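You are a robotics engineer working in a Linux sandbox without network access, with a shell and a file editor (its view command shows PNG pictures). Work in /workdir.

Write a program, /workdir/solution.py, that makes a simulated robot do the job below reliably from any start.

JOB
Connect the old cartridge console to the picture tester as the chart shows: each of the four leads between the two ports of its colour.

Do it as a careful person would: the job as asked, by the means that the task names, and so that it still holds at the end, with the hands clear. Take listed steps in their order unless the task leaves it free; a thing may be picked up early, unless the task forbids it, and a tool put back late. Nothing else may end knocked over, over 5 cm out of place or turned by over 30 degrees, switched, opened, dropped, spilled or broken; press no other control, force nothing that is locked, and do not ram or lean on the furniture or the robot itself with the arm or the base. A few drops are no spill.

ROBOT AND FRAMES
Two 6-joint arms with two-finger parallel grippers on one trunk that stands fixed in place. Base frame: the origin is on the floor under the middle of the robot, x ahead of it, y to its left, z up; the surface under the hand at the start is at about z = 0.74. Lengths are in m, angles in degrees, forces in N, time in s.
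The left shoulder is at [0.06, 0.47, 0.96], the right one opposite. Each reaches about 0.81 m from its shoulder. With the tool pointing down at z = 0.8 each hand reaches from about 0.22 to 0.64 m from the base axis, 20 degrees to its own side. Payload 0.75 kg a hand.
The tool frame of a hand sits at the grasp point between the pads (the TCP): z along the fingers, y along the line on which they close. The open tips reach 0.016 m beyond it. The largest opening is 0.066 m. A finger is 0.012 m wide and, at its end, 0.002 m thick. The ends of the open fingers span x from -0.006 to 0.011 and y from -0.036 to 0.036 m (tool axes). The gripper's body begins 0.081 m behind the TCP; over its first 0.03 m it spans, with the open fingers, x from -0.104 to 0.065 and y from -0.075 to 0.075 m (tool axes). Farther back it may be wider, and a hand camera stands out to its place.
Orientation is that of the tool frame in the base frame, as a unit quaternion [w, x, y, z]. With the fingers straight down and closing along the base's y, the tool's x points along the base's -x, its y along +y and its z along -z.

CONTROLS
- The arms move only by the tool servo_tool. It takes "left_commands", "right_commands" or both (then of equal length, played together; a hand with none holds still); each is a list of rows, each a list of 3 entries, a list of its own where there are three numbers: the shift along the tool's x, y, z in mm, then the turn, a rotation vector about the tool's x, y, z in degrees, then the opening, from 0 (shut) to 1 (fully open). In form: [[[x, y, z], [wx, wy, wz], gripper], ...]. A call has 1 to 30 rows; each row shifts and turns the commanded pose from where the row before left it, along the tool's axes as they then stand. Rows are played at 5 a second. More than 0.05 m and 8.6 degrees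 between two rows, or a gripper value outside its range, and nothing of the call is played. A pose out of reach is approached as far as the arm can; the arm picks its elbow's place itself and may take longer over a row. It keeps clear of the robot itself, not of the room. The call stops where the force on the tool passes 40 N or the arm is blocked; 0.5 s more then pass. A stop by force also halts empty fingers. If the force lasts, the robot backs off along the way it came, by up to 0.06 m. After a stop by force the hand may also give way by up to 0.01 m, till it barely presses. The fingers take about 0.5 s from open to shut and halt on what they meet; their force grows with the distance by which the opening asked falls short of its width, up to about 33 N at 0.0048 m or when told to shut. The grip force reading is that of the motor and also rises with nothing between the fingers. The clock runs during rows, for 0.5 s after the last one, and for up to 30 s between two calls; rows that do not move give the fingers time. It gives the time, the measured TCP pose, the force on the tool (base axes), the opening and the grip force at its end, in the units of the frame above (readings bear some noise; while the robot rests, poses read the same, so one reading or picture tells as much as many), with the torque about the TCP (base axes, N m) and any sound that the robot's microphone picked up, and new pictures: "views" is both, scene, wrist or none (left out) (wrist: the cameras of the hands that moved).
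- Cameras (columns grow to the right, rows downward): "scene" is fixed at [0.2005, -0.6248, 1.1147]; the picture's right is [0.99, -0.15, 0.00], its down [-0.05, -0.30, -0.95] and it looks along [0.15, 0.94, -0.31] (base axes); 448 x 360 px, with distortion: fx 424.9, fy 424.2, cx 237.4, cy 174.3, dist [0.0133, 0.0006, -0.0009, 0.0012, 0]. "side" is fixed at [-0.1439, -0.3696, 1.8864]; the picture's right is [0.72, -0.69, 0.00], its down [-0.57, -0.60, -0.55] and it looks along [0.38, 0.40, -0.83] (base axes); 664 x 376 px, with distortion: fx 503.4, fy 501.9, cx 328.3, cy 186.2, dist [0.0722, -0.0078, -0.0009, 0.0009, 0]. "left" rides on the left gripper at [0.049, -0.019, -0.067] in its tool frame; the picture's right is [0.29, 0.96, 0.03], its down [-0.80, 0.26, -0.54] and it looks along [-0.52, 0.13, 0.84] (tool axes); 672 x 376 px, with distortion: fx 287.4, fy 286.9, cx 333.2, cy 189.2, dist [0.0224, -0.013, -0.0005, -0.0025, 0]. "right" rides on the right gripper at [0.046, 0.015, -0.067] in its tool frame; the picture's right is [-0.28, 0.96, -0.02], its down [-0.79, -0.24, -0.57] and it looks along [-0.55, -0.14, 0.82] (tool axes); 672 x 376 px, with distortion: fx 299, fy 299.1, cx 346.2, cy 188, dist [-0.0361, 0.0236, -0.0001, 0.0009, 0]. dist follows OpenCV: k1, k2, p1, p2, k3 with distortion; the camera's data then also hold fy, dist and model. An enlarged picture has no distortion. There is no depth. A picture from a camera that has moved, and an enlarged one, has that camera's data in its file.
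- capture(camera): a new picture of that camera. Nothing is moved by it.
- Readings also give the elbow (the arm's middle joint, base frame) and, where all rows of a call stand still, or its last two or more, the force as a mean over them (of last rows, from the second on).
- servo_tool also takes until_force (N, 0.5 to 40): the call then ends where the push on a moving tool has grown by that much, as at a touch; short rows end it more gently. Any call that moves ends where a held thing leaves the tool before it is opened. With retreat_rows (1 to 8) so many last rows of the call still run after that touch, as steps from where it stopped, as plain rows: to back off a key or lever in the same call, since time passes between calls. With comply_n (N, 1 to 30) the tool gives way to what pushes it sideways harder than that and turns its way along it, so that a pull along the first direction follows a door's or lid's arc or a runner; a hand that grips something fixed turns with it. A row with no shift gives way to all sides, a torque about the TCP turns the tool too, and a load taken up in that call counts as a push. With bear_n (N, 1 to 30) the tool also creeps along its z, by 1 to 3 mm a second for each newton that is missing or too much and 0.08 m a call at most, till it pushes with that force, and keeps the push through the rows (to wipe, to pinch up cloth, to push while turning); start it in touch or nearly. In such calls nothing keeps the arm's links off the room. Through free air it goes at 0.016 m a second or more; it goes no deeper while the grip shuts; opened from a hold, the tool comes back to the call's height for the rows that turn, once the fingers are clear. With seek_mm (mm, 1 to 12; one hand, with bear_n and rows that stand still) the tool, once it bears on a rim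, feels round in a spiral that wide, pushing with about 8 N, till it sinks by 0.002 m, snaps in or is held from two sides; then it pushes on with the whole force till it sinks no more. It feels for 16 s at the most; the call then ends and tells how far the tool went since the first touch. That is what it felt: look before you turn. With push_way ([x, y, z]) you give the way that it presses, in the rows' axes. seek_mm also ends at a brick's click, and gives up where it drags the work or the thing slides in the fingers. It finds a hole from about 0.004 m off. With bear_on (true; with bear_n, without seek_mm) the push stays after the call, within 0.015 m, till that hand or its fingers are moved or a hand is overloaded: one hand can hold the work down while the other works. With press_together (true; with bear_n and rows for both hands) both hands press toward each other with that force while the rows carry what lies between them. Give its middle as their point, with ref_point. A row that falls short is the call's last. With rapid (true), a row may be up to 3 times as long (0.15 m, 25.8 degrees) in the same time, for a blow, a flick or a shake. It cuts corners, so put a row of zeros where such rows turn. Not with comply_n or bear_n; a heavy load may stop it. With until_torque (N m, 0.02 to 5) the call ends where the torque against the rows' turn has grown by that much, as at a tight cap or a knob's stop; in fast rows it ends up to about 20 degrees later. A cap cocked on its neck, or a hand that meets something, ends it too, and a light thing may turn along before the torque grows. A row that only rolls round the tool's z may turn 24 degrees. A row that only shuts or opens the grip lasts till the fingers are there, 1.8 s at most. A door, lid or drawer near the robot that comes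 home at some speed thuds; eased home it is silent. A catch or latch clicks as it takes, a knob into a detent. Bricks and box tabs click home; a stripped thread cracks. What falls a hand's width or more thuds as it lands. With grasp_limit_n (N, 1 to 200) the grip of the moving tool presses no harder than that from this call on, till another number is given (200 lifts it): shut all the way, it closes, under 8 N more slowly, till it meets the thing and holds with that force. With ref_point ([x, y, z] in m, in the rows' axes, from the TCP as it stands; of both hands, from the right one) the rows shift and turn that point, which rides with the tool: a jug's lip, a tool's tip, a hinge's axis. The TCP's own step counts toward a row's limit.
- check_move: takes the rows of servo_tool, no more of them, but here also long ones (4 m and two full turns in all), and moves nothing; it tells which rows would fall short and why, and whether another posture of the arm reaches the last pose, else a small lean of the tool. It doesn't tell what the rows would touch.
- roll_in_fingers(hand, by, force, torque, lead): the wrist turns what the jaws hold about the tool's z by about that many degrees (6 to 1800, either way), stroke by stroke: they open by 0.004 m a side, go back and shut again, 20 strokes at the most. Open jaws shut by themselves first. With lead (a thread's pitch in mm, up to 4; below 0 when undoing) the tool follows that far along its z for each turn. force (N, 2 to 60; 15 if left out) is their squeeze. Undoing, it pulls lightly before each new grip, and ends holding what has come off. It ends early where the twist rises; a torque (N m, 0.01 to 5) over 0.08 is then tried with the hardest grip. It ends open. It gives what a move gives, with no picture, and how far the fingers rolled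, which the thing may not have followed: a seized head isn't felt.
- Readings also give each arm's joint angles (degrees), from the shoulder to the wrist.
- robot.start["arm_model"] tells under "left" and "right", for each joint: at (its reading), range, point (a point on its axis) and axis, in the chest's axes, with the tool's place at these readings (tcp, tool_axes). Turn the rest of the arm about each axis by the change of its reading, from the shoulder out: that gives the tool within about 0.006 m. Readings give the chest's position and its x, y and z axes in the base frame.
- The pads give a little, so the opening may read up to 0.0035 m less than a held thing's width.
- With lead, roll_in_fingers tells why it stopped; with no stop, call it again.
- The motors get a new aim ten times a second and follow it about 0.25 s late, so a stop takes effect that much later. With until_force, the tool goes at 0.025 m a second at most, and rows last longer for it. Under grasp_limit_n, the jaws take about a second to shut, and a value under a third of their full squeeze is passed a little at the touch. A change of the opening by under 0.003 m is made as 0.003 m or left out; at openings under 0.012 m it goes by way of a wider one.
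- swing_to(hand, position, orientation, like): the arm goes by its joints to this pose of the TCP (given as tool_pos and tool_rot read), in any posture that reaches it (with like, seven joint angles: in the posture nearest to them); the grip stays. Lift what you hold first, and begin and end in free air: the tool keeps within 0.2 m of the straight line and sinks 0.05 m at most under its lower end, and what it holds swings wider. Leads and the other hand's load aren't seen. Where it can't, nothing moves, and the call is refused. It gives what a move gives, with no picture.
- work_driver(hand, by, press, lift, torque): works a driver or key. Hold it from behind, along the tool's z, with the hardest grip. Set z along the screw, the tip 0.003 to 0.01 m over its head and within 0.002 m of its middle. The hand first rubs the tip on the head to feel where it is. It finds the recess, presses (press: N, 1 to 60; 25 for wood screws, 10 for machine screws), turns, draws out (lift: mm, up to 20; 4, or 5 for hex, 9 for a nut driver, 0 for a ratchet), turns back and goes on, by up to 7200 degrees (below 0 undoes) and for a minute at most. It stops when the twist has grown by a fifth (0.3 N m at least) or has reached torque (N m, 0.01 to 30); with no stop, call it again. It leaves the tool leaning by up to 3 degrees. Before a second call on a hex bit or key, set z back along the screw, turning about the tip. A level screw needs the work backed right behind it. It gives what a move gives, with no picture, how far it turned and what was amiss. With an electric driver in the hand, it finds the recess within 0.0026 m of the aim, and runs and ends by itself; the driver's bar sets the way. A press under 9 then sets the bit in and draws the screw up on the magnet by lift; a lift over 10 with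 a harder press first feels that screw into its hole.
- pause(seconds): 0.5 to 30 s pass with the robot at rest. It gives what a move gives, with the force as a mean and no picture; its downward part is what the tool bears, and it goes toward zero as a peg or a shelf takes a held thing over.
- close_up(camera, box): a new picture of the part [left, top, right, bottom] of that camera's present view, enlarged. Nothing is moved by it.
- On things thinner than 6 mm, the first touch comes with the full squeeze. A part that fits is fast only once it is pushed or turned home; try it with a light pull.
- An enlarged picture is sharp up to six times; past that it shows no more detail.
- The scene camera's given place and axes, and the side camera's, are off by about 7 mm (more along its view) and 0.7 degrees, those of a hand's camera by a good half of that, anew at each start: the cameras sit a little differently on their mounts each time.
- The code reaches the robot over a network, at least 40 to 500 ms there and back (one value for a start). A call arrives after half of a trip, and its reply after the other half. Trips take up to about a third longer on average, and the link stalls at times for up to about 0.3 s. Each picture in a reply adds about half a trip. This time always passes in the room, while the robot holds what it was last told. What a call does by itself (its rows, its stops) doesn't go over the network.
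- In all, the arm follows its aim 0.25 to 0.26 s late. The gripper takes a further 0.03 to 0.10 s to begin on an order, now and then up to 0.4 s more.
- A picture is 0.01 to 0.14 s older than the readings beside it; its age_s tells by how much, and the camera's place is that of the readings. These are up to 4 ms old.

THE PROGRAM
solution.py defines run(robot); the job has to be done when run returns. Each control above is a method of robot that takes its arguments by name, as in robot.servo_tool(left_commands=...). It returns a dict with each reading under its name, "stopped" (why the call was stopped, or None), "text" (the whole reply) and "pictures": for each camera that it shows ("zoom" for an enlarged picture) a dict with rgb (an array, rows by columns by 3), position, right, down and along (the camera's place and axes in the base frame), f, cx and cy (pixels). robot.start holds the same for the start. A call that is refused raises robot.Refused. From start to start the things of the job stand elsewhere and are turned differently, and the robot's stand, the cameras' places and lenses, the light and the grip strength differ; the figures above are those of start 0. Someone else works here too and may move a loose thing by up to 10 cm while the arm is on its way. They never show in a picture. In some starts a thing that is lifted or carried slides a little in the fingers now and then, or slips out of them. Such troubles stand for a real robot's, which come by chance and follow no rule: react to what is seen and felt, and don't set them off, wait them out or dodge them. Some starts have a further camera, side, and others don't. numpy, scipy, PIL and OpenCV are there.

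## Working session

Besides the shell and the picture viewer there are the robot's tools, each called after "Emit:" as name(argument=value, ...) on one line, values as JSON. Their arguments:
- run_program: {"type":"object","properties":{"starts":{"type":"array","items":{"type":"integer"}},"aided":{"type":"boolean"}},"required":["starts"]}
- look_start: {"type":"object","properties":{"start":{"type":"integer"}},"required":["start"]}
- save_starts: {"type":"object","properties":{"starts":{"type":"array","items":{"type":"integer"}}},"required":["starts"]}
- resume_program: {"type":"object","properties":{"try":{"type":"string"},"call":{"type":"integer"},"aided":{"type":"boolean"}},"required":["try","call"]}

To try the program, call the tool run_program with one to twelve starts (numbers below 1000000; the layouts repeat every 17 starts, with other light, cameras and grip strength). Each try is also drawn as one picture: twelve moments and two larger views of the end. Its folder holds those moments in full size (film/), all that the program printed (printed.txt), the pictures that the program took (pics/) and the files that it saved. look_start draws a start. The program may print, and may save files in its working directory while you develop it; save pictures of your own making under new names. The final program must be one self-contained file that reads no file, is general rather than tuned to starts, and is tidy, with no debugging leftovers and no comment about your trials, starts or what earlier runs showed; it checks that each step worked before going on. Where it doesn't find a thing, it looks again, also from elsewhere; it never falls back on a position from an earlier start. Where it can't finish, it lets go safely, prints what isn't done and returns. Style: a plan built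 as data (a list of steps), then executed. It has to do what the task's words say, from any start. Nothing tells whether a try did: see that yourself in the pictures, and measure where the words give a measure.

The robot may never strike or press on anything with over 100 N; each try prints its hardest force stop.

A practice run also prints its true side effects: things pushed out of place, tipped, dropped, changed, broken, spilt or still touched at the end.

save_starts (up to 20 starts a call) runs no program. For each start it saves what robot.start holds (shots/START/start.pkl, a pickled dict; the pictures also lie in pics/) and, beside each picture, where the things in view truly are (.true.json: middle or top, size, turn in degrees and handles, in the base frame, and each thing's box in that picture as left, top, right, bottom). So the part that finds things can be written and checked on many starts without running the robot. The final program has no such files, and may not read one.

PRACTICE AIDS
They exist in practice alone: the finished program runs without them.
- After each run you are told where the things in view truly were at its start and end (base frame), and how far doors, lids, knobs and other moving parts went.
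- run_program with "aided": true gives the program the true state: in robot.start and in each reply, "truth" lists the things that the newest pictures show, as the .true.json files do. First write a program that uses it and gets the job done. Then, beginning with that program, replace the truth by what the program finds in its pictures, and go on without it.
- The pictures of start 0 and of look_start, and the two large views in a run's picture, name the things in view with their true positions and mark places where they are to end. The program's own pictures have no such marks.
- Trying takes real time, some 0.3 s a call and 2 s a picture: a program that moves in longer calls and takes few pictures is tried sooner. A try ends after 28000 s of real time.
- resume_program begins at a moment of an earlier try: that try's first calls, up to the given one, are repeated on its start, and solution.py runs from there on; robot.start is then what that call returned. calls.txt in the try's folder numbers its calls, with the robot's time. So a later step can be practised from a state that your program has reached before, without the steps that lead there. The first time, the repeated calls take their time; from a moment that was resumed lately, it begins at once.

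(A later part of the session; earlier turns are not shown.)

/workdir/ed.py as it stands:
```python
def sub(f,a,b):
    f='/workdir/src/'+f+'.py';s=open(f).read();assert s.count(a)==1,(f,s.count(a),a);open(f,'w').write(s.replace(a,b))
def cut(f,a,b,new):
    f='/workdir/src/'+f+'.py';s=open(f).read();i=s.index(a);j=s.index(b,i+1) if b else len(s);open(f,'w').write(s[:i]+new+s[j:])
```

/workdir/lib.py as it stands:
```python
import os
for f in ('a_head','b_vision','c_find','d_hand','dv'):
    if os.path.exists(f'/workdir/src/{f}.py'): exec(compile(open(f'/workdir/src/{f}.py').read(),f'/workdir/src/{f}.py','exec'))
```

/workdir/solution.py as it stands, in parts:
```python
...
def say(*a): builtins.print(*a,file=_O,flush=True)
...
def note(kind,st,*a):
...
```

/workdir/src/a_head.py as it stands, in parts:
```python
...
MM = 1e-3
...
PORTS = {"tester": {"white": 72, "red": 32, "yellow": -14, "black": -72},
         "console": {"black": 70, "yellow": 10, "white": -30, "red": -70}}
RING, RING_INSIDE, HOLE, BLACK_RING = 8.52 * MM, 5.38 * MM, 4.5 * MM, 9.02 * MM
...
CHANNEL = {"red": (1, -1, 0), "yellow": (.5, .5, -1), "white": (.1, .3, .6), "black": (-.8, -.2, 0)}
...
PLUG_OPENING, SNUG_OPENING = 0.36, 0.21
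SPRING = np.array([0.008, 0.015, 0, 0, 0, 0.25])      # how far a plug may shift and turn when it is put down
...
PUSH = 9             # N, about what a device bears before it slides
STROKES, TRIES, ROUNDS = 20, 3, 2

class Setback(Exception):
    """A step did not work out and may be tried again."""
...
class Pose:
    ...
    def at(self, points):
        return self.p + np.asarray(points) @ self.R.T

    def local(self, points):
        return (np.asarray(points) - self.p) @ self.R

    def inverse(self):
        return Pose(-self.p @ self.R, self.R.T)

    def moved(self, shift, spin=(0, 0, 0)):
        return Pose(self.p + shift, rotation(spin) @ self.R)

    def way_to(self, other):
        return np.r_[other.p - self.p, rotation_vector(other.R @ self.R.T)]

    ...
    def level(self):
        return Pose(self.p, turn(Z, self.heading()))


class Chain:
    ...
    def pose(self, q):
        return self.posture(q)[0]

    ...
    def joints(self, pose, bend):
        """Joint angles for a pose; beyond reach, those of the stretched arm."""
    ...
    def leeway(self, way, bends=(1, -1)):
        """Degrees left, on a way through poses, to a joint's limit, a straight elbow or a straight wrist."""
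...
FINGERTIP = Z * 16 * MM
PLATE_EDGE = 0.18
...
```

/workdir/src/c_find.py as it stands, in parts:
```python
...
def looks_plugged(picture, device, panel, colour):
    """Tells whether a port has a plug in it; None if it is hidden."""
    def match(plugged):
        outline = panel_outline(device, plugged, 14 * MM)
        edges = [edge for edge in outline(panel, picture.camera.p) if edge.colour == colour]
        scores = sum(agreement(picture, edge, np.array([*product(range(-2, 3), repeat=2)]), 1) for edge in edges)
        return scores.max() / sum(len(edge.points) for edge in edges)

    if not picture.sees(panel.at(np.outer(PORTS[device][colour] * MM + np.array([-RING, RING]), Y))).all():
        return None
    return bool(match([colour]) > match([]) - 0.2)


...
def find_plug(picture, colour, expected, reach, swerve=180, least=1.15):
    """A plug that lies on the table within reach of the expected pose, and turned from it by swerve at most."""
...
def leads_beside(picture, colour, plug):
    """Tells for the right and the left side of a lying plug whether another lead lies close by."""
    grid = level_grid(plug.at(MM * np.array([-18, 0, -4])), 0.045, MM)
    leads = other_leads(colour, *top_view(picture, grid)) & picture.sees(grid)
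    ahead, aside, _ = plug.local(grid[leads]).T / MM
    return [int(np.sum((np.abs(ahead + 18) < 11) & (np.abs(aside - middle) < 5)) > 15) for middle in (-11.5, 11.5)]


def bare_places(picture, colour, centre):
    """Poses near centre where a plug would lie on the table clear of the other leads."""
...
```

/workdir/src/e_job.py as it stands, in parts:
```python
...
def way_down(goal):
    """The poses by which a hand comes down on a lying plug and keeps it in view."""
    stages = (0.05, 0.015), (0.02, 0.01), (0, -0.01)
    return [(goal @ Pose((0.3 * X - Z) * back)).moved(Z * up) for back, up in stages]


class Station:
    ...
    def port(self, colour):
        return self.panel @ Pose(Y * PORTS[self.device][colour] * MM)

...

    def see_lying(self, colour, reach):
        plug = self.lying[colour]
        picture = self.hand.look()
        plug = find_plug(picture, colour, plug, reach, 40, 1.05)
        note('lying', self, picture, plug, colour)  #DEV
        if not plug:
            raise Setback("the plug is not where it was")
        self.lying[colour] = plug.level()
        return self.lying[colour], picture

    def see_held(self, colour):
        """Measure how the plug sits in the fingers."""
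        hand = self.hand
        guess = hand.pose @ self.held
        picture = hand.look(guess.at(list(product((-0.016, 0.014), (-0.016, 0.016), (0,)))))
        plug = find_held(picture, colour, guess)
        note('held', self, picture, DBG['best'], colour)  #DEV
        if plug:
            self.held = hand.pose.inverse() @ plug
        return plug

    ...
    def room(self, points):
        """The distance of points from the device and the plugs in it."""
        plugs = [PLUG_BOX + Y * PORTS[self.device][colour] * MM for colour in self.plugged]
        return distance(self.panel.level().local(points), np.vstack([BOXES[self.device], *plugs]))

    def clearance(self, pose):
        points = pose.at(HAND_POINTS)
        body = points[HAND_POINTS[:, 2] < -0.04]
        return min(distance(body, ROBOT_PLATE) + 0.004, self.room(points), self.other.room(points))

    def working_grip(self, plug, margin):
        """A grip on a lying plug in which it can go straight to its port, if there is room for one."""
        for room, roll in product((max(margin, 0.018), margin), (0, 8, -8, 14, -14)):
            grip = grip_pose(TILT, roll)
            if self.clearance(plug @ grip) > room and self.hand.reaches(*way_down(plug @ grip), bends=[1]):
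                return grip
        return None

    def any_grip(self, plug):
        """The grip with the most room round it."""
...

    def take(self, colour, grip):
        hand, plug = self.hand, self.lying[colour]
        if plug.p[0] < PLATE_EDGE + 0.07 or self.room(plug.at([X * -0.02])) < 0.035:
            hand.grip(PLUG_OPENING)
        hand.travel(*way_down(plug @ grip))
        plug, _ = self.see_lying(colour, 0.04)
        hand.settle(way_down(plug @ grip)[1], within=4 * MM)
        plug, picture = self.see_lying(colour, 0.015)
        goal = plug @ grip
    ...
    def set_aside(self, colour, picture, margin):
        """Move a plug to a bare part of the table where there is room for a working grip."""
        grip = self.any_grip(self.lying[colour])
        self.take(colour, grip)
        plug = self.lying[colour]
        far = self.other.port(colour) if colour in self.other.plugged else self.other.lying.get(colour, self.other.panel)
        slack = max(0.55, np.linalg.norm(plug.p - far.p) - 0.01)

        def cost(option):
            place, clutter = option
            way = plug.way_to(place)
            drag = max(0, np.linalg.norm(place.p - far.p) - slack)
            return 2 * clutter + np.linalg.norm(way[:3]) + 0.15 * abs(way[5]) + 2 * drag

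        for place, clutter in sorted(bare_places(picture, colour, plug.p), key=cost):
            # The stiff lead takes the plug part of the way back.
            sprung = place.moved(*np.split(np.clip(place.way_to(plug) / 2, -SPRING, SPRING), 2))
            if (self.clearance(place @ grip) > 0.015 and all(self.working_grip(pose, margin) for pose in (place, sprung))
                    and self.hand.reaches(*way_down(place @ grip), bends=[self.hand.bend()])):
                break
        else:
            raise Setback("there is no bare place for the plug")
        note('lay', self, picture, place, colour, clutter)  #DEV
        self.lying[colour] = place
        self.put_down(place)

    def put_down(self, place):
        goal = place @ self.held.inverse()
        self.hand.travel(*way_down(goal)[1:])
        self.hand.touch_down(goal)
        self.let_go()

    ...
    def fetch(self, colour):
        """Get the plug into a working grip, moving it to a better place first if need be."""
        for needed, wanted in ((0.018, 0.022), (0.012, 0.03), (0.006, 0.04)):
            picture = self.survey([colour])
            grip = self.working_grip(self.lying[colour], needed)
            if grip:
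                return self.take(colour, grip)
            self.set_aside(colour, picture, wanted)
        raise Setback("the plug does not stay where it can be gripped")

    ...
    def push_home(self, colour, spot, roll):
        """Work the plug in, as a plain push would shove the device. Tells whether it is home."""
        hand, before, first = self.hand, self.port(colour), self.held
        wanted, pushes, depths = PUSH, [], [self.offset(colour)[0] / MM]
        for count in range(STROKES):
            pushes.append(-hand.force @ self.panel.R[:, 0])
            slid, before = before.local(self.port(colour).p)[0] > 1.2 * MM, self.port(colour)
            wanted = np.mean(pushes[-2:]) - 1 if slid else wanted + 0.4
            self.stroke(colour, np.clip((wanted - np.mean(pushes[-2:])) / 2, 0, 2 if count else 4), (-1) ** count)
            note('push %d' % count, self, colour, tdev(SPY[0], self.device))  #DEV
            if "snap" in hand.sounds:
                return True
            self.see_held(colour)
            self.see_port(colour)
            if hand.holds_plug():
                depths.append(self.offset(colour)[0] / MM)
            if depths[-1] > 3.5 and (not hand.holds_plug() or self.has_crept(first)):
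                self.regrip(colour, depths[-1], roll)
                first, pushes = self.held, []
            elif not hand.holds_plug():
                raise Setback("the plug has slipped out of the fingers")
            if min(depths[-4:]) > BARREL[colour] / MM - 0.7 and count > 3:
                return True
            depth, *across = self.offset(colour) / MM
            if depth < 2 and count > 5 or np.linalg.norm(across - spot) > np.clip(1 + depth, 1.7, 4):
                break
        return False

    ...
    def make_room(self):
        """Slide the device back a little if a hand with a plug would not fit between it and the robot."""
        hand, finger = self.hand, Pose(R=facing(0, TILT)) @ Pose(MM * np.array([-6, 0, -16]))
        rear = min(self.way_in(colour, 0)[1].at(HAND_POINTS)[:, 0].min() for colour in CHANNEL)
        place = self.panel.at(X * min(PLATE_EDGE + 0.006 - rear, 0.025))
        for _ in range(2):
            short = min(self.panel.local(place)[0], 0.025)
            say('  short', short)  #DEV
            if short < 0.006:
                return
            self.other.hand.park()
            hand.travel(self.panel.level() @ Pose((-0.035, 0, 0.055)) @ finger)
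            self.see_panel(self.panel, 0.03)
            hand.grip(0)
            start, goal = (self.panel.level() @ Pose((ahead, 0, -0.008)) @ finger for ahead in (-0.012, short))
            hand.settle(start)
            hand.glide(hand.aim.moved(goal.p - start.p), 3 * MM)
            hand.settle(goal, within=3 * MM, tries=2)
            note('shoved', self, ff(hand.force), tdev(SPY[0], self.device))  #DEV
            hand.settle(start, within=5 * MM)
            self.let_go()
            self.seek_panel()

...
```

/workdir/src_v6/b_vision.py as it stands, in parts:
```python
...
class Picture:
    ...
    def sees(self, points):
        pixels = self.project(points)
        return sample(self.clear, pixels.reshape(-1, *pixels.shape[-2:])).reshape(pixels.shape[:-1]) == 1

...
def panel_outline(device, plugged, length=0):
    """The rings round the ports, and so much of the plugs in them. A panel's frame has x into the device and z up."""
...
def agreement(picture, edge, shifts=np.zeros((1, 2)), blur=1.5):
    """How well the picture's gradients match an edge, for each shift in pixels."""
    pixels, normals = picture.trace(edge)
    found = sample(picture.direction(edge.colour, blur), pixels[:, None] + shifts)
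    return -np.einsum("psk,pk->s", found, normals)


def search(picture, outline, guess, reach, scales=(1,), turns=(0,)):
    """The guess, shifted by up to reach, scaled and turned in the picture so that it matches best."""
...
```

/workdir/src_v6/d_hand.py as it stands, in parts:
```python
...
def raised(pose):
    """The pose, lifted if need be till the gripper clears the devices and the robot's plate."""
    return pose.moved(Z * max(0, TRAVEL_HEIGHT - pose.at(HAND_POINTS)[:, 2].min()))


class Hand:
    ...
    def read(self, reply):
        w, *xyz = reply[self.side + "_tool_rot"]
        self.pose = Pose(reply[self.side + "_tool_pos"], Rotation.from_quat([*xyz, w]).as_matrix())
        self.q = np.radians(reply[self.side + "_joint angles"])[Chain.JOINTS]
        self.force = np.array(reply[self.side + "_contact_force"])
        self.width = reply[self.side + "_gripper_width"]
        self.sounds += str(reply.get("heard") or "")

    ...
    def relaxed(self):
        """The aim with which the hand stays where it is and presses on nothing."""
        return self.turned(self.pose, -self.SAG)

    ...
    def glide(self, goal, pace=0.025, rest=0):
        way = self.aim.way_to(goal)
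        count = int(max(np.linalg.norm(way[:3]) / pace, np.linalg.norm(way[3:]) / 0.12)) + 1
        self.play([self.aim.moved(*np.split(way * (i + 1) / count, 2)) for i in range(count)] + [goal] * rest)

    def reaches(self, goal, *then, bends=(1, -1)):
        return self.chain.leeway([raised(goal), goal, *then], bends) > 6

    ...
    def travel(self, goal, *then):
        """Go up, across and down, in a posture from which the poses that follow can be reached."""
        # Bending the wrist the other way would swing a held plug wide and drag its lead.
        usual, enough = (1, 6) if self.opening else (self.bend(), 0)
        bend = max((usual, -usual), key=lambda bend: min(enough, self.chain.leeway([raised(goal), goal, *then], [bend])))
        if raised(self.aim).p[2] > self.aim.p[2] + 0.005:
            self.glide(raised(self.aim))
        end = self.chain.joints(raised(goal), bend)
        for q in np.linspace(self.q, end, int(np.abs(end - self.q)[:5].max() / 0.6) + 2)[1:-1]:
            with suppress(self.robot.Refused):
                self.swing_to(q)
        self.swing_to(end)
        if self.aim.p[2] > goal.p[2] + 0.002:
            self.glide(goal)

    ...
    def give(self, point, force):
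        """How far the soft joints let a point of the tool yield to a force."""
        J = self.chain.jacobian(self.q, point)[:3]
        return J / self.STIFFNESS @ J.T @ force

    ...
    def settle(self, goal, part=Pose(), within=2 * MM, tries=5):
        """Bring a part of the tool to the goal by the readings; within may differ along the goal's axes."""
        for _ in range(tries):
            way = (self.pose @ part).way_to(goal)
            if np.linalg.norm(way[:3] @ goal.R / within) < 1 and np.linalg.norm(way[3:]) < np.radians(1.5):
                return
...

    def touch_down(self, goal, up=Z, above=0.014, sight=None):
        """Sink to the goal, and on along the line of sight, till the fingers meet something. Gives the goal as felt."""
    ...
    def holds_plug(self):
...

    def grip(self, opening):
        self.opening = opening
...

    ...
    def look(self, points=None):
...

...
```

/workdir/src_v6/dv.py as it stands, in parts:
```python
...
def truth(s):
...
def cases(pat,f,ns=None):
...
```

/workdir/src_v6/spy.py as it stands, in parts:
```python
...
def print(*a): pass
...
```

```bash
cd /workdir && cp -r src src_v7; grep -v sink runs/058_start35/out.txt | grep -A12 -m1 "== console white" | cut -c1-130; echo; grep -v "sink\|steer" runs/058_start37/out.txt | grep -A75 -m1 "== tester white" | cut -c1-140; echo; grep -B9 -A2 "#48 EVENT" runs/058_start67/out.txt | cut -c1-130
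```

```text
== console white t=57
  #32 survey white [461 436 738] 90 [(60, 0.97), (30, 0.82)]
  #37 lying white None [(40, 0.61)]
  #37 SETBACK the plug is not where it was
  #48 panel [488 292 759][-1.8 1.6 9.7] [(263, 1.0), (263, 1.0), (263, 1.0), (263, 1.0), (263, 1.0)]
  #50 panel [489 281 765][-2.3 1.5 9.7] [(264, 1.0), (264, 1.0), (264, 1.0), (264, 1.0), (264, 1.0)]
  inspect set()
== console white t=87
  #54 survey white [462 435 738] 90 [(58, 0.97), (30, 0.8)]
  #59 lying white [499 449 761] 93 [(43, 0.65)]
  #61 lying white [496 450 763] 91 [(53, 0.81)]
  fingers 0 0
  #72 down err[-3.8 -3.0 -2.8] F[-6 1 10] toolz[-30 -0]  room33

== tester white t=632
  #474 survey white [324 -266 740] -106 [(60, 0.93), (33, 0.76)]
  #478 lying white [332 -270 740] -107 [(61, 0.97), (27, 0.51)]
  #481 lying white [330 -270 745] -108 [(61, 0.85)]
  fingers 0 1
  #495 down err[-1.2 -5.6 5.2] F[-4 -2 9] toolz[0 14]  room22
  #496 shut 0.0095
  #497 lay [314 -150 745] -60 0.094
  #513 survey white [310 -148 742] -60 [(46, 0.82), (36, 0.76)]
  #516 lying white [311 -156 736] -61 [(61, 0.82)]
  #519 lying white [313 -155 740] -61 [(60, 0.8), (9, 0.54)]
  fingers 0 1
  #537 down err[-1.0 -3.1 5.6] F[-0 3 9] toolz[35 -7]  room28
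  #538 shut 0.0099
  #544 panel [391 -220 761][-0.6 1.7 3.4] [(168, 0.98), (168, 0.98), (168, 0.98), (58, 0.22), (168, 0.98)]
  #545 held [13.4 -0.5 28.7] tilt 41.3 yaw -0.6 65 1.0 tip[-28.4 -0.9 71.5] ang[-0.3 -4.7] F[-0 -1 2] f967
  #545 roll 0
   #547 EVENT ('the arm woul', 'short by 0.004')
   #548 EVENT ('the arm woul', 'short by 0.005')
   #549 EVENT ('the arm woul', 'short by 0.005')
   #550 EVENT ('the arm woul', 'short by 0.004')
  #551 port d[0.2 -3.3 3.3] 85 0.88 tip[-21.6 8.0 32.7] ang[1.1 -4.0] F[-1 -3 5]
   #552 EVENT ('the arm woul', 'short by 0.023')
  #552 SETBACK the right arm cannot get there
  #574 panel [405 -222 759][0.9 0.0 3.9] [(257, 0.97), (257, 0.97), (257, 0.97), (257, 0.97), (257, 0.97)]
  #576 panel [400 -218 762][1.8 0.7 4.1] [(251, 0.95), (251, 0.95), (251, 0.95), (251, 0.95), (251, 0.95)]
  inspect {'red'}
== tester white t=763
  #581 survey white [308 -147 735] -56 [(60, 0.81), (37, 0.68)]
  #584 lying white [309 -150 743] -57 [(59, 0.74), (24, 0.57)]
  #586 lying white [310 -151 745] -57 [(59, 0.73)]
  fingers 1 0
  #604 down err[-0.4 5.2 4.4] F[-0 -2 7] toolz[15 -0]  room29
  #605 shut 0.0101
  #606 lay [358 -95 745] -60 0.0
  #621 survey white [356 -99 737] -61 [(53, 0.7), (36, 0.62)]
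  #624 lying white [358 -107 738] -64 [(48, 0.73), (33, 0.56)]
  #626 lying white [359 -106 739] -63 [(52, 0.75), (28, 0.57)]
  fingers 1 0
  #649 down err[-1.7 1.9 6.4] F[-9 -5 12] toolz[35 11]  room22
  #650 shut 0.0092
  #656 panel [392 -220 761][-0.3 1.6 3.4] [(161, 0.93), (47, 0.34), (57, 0.48), (73, 0.49), (161, 0.93)]
  #657 held [18.2 0.2 36.0] tilt 36.5 yaw 0.8 65 1.0 tip[-15.8 1.1 61.8] ang[-0.4 -0.2] F[1 0 2] f897
  #657 roll 0
  #663 port d[3.1 0.1 5.4] 62 0.86 tip[-23.1 -1.1 29.2] ang[-0.2 -4.7] F[2 3 -2]
  #669 port d[0.4 0.0 1.6] 61 0.85 tip[-11.0 -0.3 12.8] ang[-0.4 -3.9] F[0 -0 -0]
  #670 held [19.1 0.0 35.7] tilt 36.1 yaw 1.1 64 0.98 tip[-10.5 -0.3 13.6] ang[-0.7 -3.6] F[0 -0 -0] f968
  #676 port d[0.4 -0.9 1.6] 58 0.81 tip[-5.0 -0.1 -2.7] ang[-0.6 -2.9] F[2 3 -2]
  #685 held [19.7 -0.4 34.4] tilt 33.9 yaw -0.4 65 1.0 tip[1.0 -0.2 0.7] ang[0.2 1.2] F[-3 3 -2] f953
  #686 port d[-0.4 -0.1 0.6] 55 0.96 tip[1.1 -0.1 -0.2] ang[0.5 1.1] F[-3 3 -2]
  #687 push 0 tip[3.7 -0.9 1.5] ang[2.3 1.1] F[-2 3 -2] []
  #688 held [18.4 -1.5 35.2] tilt 36.3 yaw -2.4 62 0.95 tip[3.0 0.6 0.1] ang[4.7 -1.0] F[-2 3 -2] f931
  #689 port d[-0.4 0.7 -0.7] 46 1.0 tip[3.2 -0.1 0.4] ang[4.8 -1.1] F[-2 3 -2]
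   #690 EVENT servo_tool snap None
  #690 push 1 tip[5.9 -1.9 1.9] ang[2.2 -1.5] F[-2 3 -3] []
  #690 seated tip[5.9 -1.9 1.9] ang[2.2 -1.5] F[-2 3 -3] []
   #691 EVENT servo_tool None stopped in row 1 (right hand): the held thing left the tool; the commanded pose is now the measured one
  #691 SETBACK stopped in row 1 (right hand): the held thing left the tool; the commanded pose is now the measured one
  #702 panel [405 -222 758][0.9 0.4 4.1] [(250, 0.94), (249, 0.94), (249, 0.94), (252, 0.95), (249, 0.94)]
  #704 panel [401 -218 761][1.4 0.6 4.1] [(244, 0.92), (244, 0.92), (244, 0.92), (244, 0.92), (245, 0.92)]
  inspect {'white', 'red'}
== tester white t=922
== tester black t=922
  #709 survey black [269 -309 738] -96 [(59, 0.85), (34, 0.69)]
  #712 lying black [270 -312 741] -96 [(60, 0.8)]
  #714 lying black [271 -312 742] -96 [(63, 0.76)]
  fingers 0 0
  #722 down err[-1.2 0.9 4.2] F[-0 -1 10] toolz[35 -0]  room24
  #723 shut 0.0095
  #729 panel [399 -215 767][1.4 0.9 3.9] [(195, 0.76), (191, 0.78), (195, 0.76), (96, 0.36), (183, 0.79)]
  #730 held [14.3 -0.3 29.7] tilt 35.4 yaw 0.4 65 1.0 tip[-26.9 15.4 53.5] ang[-0.3 0.4] F[0 1 1] f938
  #730 roll -15
  #734 port d[0.9 -0.3 1.8] 102 0.85 tip[-20.2 9.5 33.8] ang[-0.1 -1.1] F[1 2 -3]
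  #739 port d[0.5 -0.0 1.9] 102 0.85 tip[-12.0 4.1 12.1] ang[-0.2 -1.5] F[1 1 -3]
  #740 held [14.3 -0.2 29.5] tilt 35.6 yaw 0.5 65 1.0 tip[-12.2 3.9 12.3] ang[-0.4 -1.7] F[1 1 -3] f991
  #744 port d[0.1 0.1 1.3] 97 0.81 tip[-2.5 0.7 -1.6] ang[-0.5 -1.4] F[2 2 -2]

  #38 lying white [381 331 743] 94 [(59, 0.83)]
     sink [-0.9 -0.6 10.7] [1 -1 3]
     sink [0.1 -0.7 7.9] [-1 -0 2]
     sink [0.4 1.2 5.5] [-0 0 0]
     sink [-0.5 0.3 1.6] [0 0 1]
     sink [0.2 -0.6 0.1] [-6 5 11]
     sink [0.6 -0.5 0.0] [-9 8 22]
  fingers 0 0
  #47 down err[-0.5 -0.6 0.0] F[-10 7 19] toolz[-15 -0]  room24
   #48 EVENT servo_tool None stopped in row 1 (left hand): the force on the tool passed its limit at 45 N (the readings are from a
  #49 shut 0.0096
  #50 lay [357 315 743] 60 0.004
```

View /workdir/runs/058_start37/film.png

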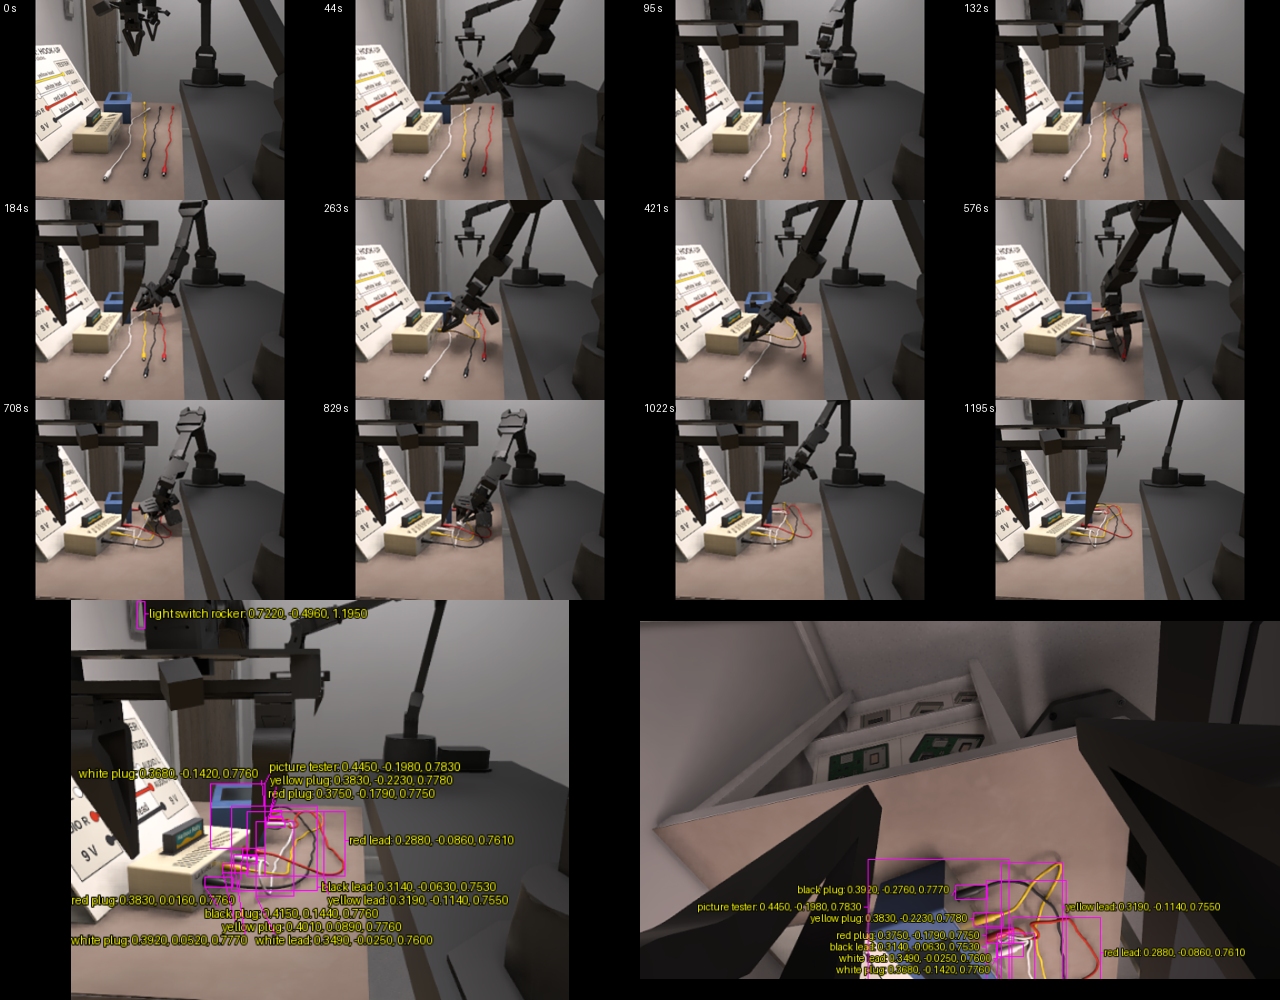

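```bash
cd /workdir && for d in runs/05[78]_*; do echo -n "${d##*start}: snap $(grep -c 'snap None\|snap stopped' $d/out.txt) pop $(grep -c ' pop' $d/out.txt) short $(grep '  short' $d/out.txt | awk '{printf "%.0f ", $2*1000}')| "; done; echo; ls runs/058_start37; python3 - <<'E'
exec(open('lib.py').read())
for k in range(17):
    T=truth(k);print(k,[(t['name'][:7],t['size']) for t in T if 'tester' in t['name'] or 'console' in t['name'] or t['name']=='red plug'][:4]) if k in(0,5,11,16) else 0
E
python3 - <<'E'
import glob,re,numpy as np
F=[]
for d in glob.glob('/workdir/runs/05[78]_*'):
    for l in open(d+'/out.txt'):
        if ' down ' in l: F.append(float(re.search(r'F\[(.*?)\]',l).group(1).split()[2]))
print(np.percentile(F,[5,25,50,75,95,100]))
E
```

```text
36: snap 8 pop 0 short -15 -54 | 40: snap 8 pop 0 short -87 -39 | 42: snap 8 pop 0 short -54 -84 | 45: snap 8 pop 0 short -33 -69 | 46: snap 8 pop 0 short -44 -19 | 48: snap 8 pop 0 short -17 -58 | 49: snap 7 pop 0 short -34 -20 | 50: snap 8 pop 0 short -35 -9 | 64: snap 8 pop 0 short 4 11 1 | 77: snap 7 pop 0 short 23 -3 -1 | 35: snap 8 pop 0 short -88 -75 | 37: snap 8 pop 0 short 2 -12 | 38: snap 8 pop 0 short -43 -52 | 41: snap 8 pop 0 short -49 -74 | 51: snap 8 pop 0 short -12 -12 | 53: snap 8 pop 0 short -13 -51 | 63: snap 8 pop 0 short -44 -19 | 66: snap 8 pop 0 short -34 -20 | 67: snap 8 pop 0 short -33 -8 | 94: snap 8 pop 0 short 25 -4 -2 | 
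calls.txt
film
film.png
log.pkl
m
out.txt
pics
printed.txt
solution.py
0 [('red plu', [0.012, 0.012, 0.047]), ('red plu', [0.012, 0.012, 0.047]), ('picture', [0.215, 0.103, 0.083]), ('old car', [0.215, 0.103, 0.092])]
5 [('red plu', [0.012, 0.012, 0.047]), ('red plu', [0.012, 0.012, 0.047]), ('old car', [0.216, 0.103, 0.092]), ('picture', [0.216, 0.103, 0.083])]
11 [('red plu', [0.012, 0.012, 0.047]), ('red plu', [0.012, 0.012, 0.047]), ('picture', [0.214, 0.102, 0.083]), ('old car', [0.214, 0.102, 0.092])]
16 [('red plu', [0.012, 0.012, 0.046]), ('red plu', [0.012, 0.012, 0.046]), ('old car', [0.213, 0.102, 0.091]), ('picture', [0.213, 0.102, 0.082])]
[ 5.  8. 10. 13. 18. 23.]
```

```bash
cd /workdir && cat > t40.py <<'E'
exec(open('lib.py').read())
def diff(picture,device,panel,colour):
    def match(plugged):
        edges=[e for e in panel_outline(device,plugged,14*MM)(panel,picture.camera.p) if e.colour==colour]
        return sum(agreement(picture,e,np.array([*product(range(-2,3),repeat=2)]),1) for e in edges).max()/sum(len(e.points) for e in edges)
    return match([colour])-match([])
R={}
for s,n,pic,a,res in cases('05[78]*','find_panel'):
    if res and a[3]==.04:
        for c in CHANNEL:
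            if pic.sees(res.at(np.outer(PORTS[a[0]][c]*MM+np.array([-RING,RING]),Y))).all(): R.setdefault((a[0],c,c in a[1]),[]).append(diff(pic,a[0],res,c))
for k in sorted(R): print(k,len(R[k]),np.percentile(R[k],[0,10,50,90,100]).round(2))
for s,n,pic,a,res in cases('05[56]*','find_panel'):
    if res and a[3]==.04 and n>40:
        d={c:round(diff(pic,a[0],res,c),2) for c in CHANNEL};print(s,n,max(d.values()),end='; ')
E
python3 t40.py
```

```text
('console', 'black', False) 25 [-0.71 -0.69 -0.67 -0.56 -0.5 ]
('console', 'black', True) 24 [-0.1  -0.06  0.01  0.12  0.14]
('console', 'red', False) 26 [-0.66 -0.63 -0.6  -0.57 -0.52]
('console', 'red', True) 23 [0.29 0.36 0.45 0.53 0.56]
('console', 'white', False) 26 [-0.64 -0.55 -0.46 -0.42 -0.34]
('console', 'white', True) 23 [0.32 0.39 0.58 0.64 0.7 ]
('console', 'yellow', False) 22 [-0.67 -0.66 -0.64 -0.6  -0.59]
('console', 'yellow', True) 26 [0.26 0.33 0.49 0.61 0.67]
('tester', 'black', False) 28 [-0.75 -0.71 -0.65 -0.6  -0.44]
('tester', 'black', True) 31 [-0.1   0.    0.1   0.15  0.17]
('tester', 'red', False) 34 [-0.67 -0.66 -0.62 -0.57 -0.53]
('tester', 'red', True) 25 [0.29 0.34 0.43 0.52 0.63]
('tester', 'white', False) 32 [-0.65 -0.6  -0.54 -0.48 -0.4 ]
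('tester', 'white', True) 27 [0.32 0.4  0.57 0.66 0.68]
('tester', 'yellow', False) 28 [-0.68 -0.66 -0.64 -0.6  -0.57]
('tester', 'yellow', True) 31 [0.25 0.33 0.42 0.58 0.63]
18 150 0.31; 18 161 0.34; 18 183 0.37; 18 194 0.35; 18 216 0.39; 19 65 -0.37; 19 113 -0.39; 19 202 0.56; 23 84 0.12; 23 110 0.1; 23 135 0.08; 25 146 0.14; 25 173 0.18; 25 200 0.17; 26 47 -0.58; 26 114 -0.01; 26 151 -0.06; 26 189 -0.05; 28 146 0.18; 28 176 0.09; 28 210 0.07; 18 231 0.06; 23 101 0.11; 25 131 -0.22; 25 198 0.02; 25 210 0.04; 25 268 -0.55; 26 48 -0.56; 
```

```bash
cd /workdir && cat > /tmp/e.py <<'E'
from ed import *
sub('c_find','match([]) - 0.2)','match([]) - 0.27)')
cut('e_job','    def see_lying(self','    def see_held(self','''    def see_lying(self, colour, reach):
        """Measure a plug on the table from close by. Gives its pose and the picture."""
        picture = self.hand.look()
        for rise in (0, reach / 2, -reach / 2):
            plug = find_plug(picture, colour, self.lying[colour].moved(Z * rise), reach, swerve=40, least=1.05)
            note('lying', self, picture, plug, colour)  #DEV
            if plug:
                self.lying[colour] = plug.level()
                return self.lying[colour], picture
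        raise Setback("the plug is not where it was")

''')
sub('e_job','PLATE_EDGE + 0.006 - rear, 0.025))','PLATE_EDGE + 0.014 - rear, SHOVE))')
sub('e_job','min(self.panel.local(place)[0], 0.025)','min(self.panel.local(place)[0], SHOVE)')
sub('a_head','''STROKES, TRIES''','''SHOVE = 0.025        # how far a device may be slid back to make room for the hand
STROKES, TRIES''')
cut('e_job','    def take(self, colour, grip):','    def put_down(self','''    def straddle(self, colour, grip, picture):
        """Set the fingers on the table on both sides of a plug, with no other lead between them."""
        hand, plug = self.hand, self.lying[colour]
        goal = plug @ grip
        up = np.cross(plug.R[:, 0], goal.R[:, 1])
        up, slant = up * np.sign(up[2]), abs(goal.R[2, 1])
        hand.grip(PLUG_OPENING)
        goal = hand.touch_down(goal, up, sight=goal.at(FINGERTIP) - picture.camera.p)
        right, left = leads_beside(picture, colour, plug)
        say('  fingers', right, left)  #DEV
        if right or left or slant > 0.16:
            # Close in above any lead alongside, push the plug away from it, and sink again along the plug's sides.
            rise = (7.5 - 12 * slant) * MM
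            hand.settle(goal.moved(up * rise), within=1.2 * MM)
            aside = goal.moved(plug.R[:, 1] * (right - left) * 4 * MM)
            for wider in (0, 0.05, 0.1):
                hand.grip(SNUG_OPENING + wider)
                if hand.touch_down(aside, up, rise).p[2] < goal.p[2] + 2.8 * MM:
                    break
                hand.glide(hand.relaxed())
        # Ease off the table, the less so the more the lower finger of a slanting hand will rise as it shuts.
        ease = max(0, np.interp(hand.force[2], (10, 22), (0.4, 0.7)) - 1.2 * slant)
        hand.glide(hand.aim.moved(hand.give(FINGERTIP, hand.force * ease)))
        note('down', self, plug @ grip, grip, colour)  #DEV

    def take(self, colour, grip):
        """Lift a plug off the table."""
        hand, plug = self.hand, self.lying[colour]
        if plug.p[0] < PLATE_EDGE + 0.07 or self.room(plug.at([X * -0.02])) < 0.035:
            hand.grip(PLUG_OPENING)
        hand.travel(*way_down(plug @ grip))
        plug, _ = self.see_lying(colour, 0.04)
        hand.settle(way_down(plug @ grip)[1], within=4 * MM)
        plug, picture = self.see_lying(colour, 0.015)
        self.straddle(colour, grip, picture)
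        hand.grip(0)
        note('shut', self)  #DEV
        if not hand.holds_plug():
            raise Setback("the fingers did not close on the plug alone")
        self.carried, self.held = colour, grip.inverse()
        hand.glide(hand.pose.moved(Z * 0.05 - plug.R[:, 0] * 0.01))

    def better_place(self, colour, grip, picture, margin):
        """A bare part of the table where a plug can be laid in this grip and taken up in a working grip."""
        hand, other, plug = self.hand, self.other, self.lying[colour]
        far_end = other.port(colour) if colour in other.plugged else other.lying.get(colour, other.panel)
        slack = max(0.55, np.linalg.norm(plug.p - far_end.p) - 0.01)

        def cost(option):
            place, clutter = option
            way = plug.way_to(place)
            drag = max(0, np.linalg.norm(place.p - far_end.p) - slack)
            return 2 * clutter + np.linalg.norm(way[:3]) + 0.15 * abs(way[5]) + 2 * drag

        for place, _ in sorted(bare_places(picture, colour, plug.p), key=cost):
            # The stiff lead takes the plug part of the way back.
            sprung = place.moved(*np.split(np.clip(place.way_to(plug) / 2, -SPRING, SPRING), 2))
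            if (self.clearance(place @ grip) > 0.015
                    and all(self.working_grip(pose, margin) for pose in (place, sprung))
                    and hand.reaches(*way_down(place @ grip), bends=[hand.bend()])):
                note('lay', self, picture, place, colour, _)  #DEV
                return place
        raise Setback("there is no bare place for the plug")

''')
sub('e_job','''            self.set_aside(colour, picture, wanted)
''','''            grip = self.any_grip(self.lying[colour])
            self.take(colour, grip)
            self.lying[colour] = self.better_place(colour, grip, picture, wanted)
            self.put_down(self.lying[colour])
''')
sub('e_job','''            if "snap" in hand.sounds:
''','''            if hand.sounds.rfind("snap") > hand.sounds.rfind("pop"):
''')
sub('d_hand','''        bend = max((usual, -usual), key=lambda bend: min(enough, self.chain.leeway([raised(goal), goal, *then], [bend])))
''','''        way = [raised(goal), goal, *then]
        bend = max((usual, -usual), key=lambda bend: min(enough, self.chain.leeway(way, [bend])))
''')
sub('d_hand','end = self.chain.joints(raised(goal), bend)','end = self.chain.joints(way[0], bend)')
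E
PYTHONPATH=/workdir python3 /tmp/e.py && cat > fin.sh <<'E'
#!/bin/bash
cd /workdir; cat src/a_head.py src/b_vision.py src/c_find.py src/d_hand.py src/e_job.py src/f_run.py | grep -v '#DEV$' > solution.py; python3 -m py_compile solution.py
E
chmod +x fin.sh; ./fin.sh; wc solution.py; awk 'length>120{print FNR": "length}' solution.py; python3 -m pyflakes solution.py 2>&1 | head; python3 - <<'E'
import ast,re
s=open('/workdir/solution.py').read();t=ast.parse(s)
names=set()
for n in ast.walk(t):
    if isinstance(n,(ast.FunctionDef,ast.ClassDef)): names.add(n.name)
    if isinstance(n,ast.Name) and n.id.isupper(): names.add(n.id)
    if isinstance(n,ast.alias): names.add(n.asname or n.name)
print('once',[n for n in names if len(re.findall(r'\b'+n+r'\b',s))<2])
import builtins
st={n.id for n in ast.walk(t) if isinstance(n,ast.Name) and isinstance(n.ctx,ast.Store)}|{n.arg for n in ast.walk(t) if isinstance(n,ast.arg)}|{n.name for n in ast.walk(t) if isinstance(n,(ast.FunctionDef,ast.ClassDef,ast.ExceptHandler))}|{(n.asname or n.name) for n in ast.walk(t) if isinstance(n,ast.alias)}
print('undefined',{n.id for n in ast.walk(t) if isinstance(n,ast.Name)}-st-set(dir(builtins)))
E
grep -h "EVENT" runs/04[0-9]*/out.txt runs/05*/out.txt | grep -i pop | head -3; grep -n -B2 -A1 "^# ------" solution.py | grep -c . 
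```

```text
 1293  7681 63789 solution.py
python3.13: No module named pyflakes
once ['run', '__matmul__']
undefined set()
29
```

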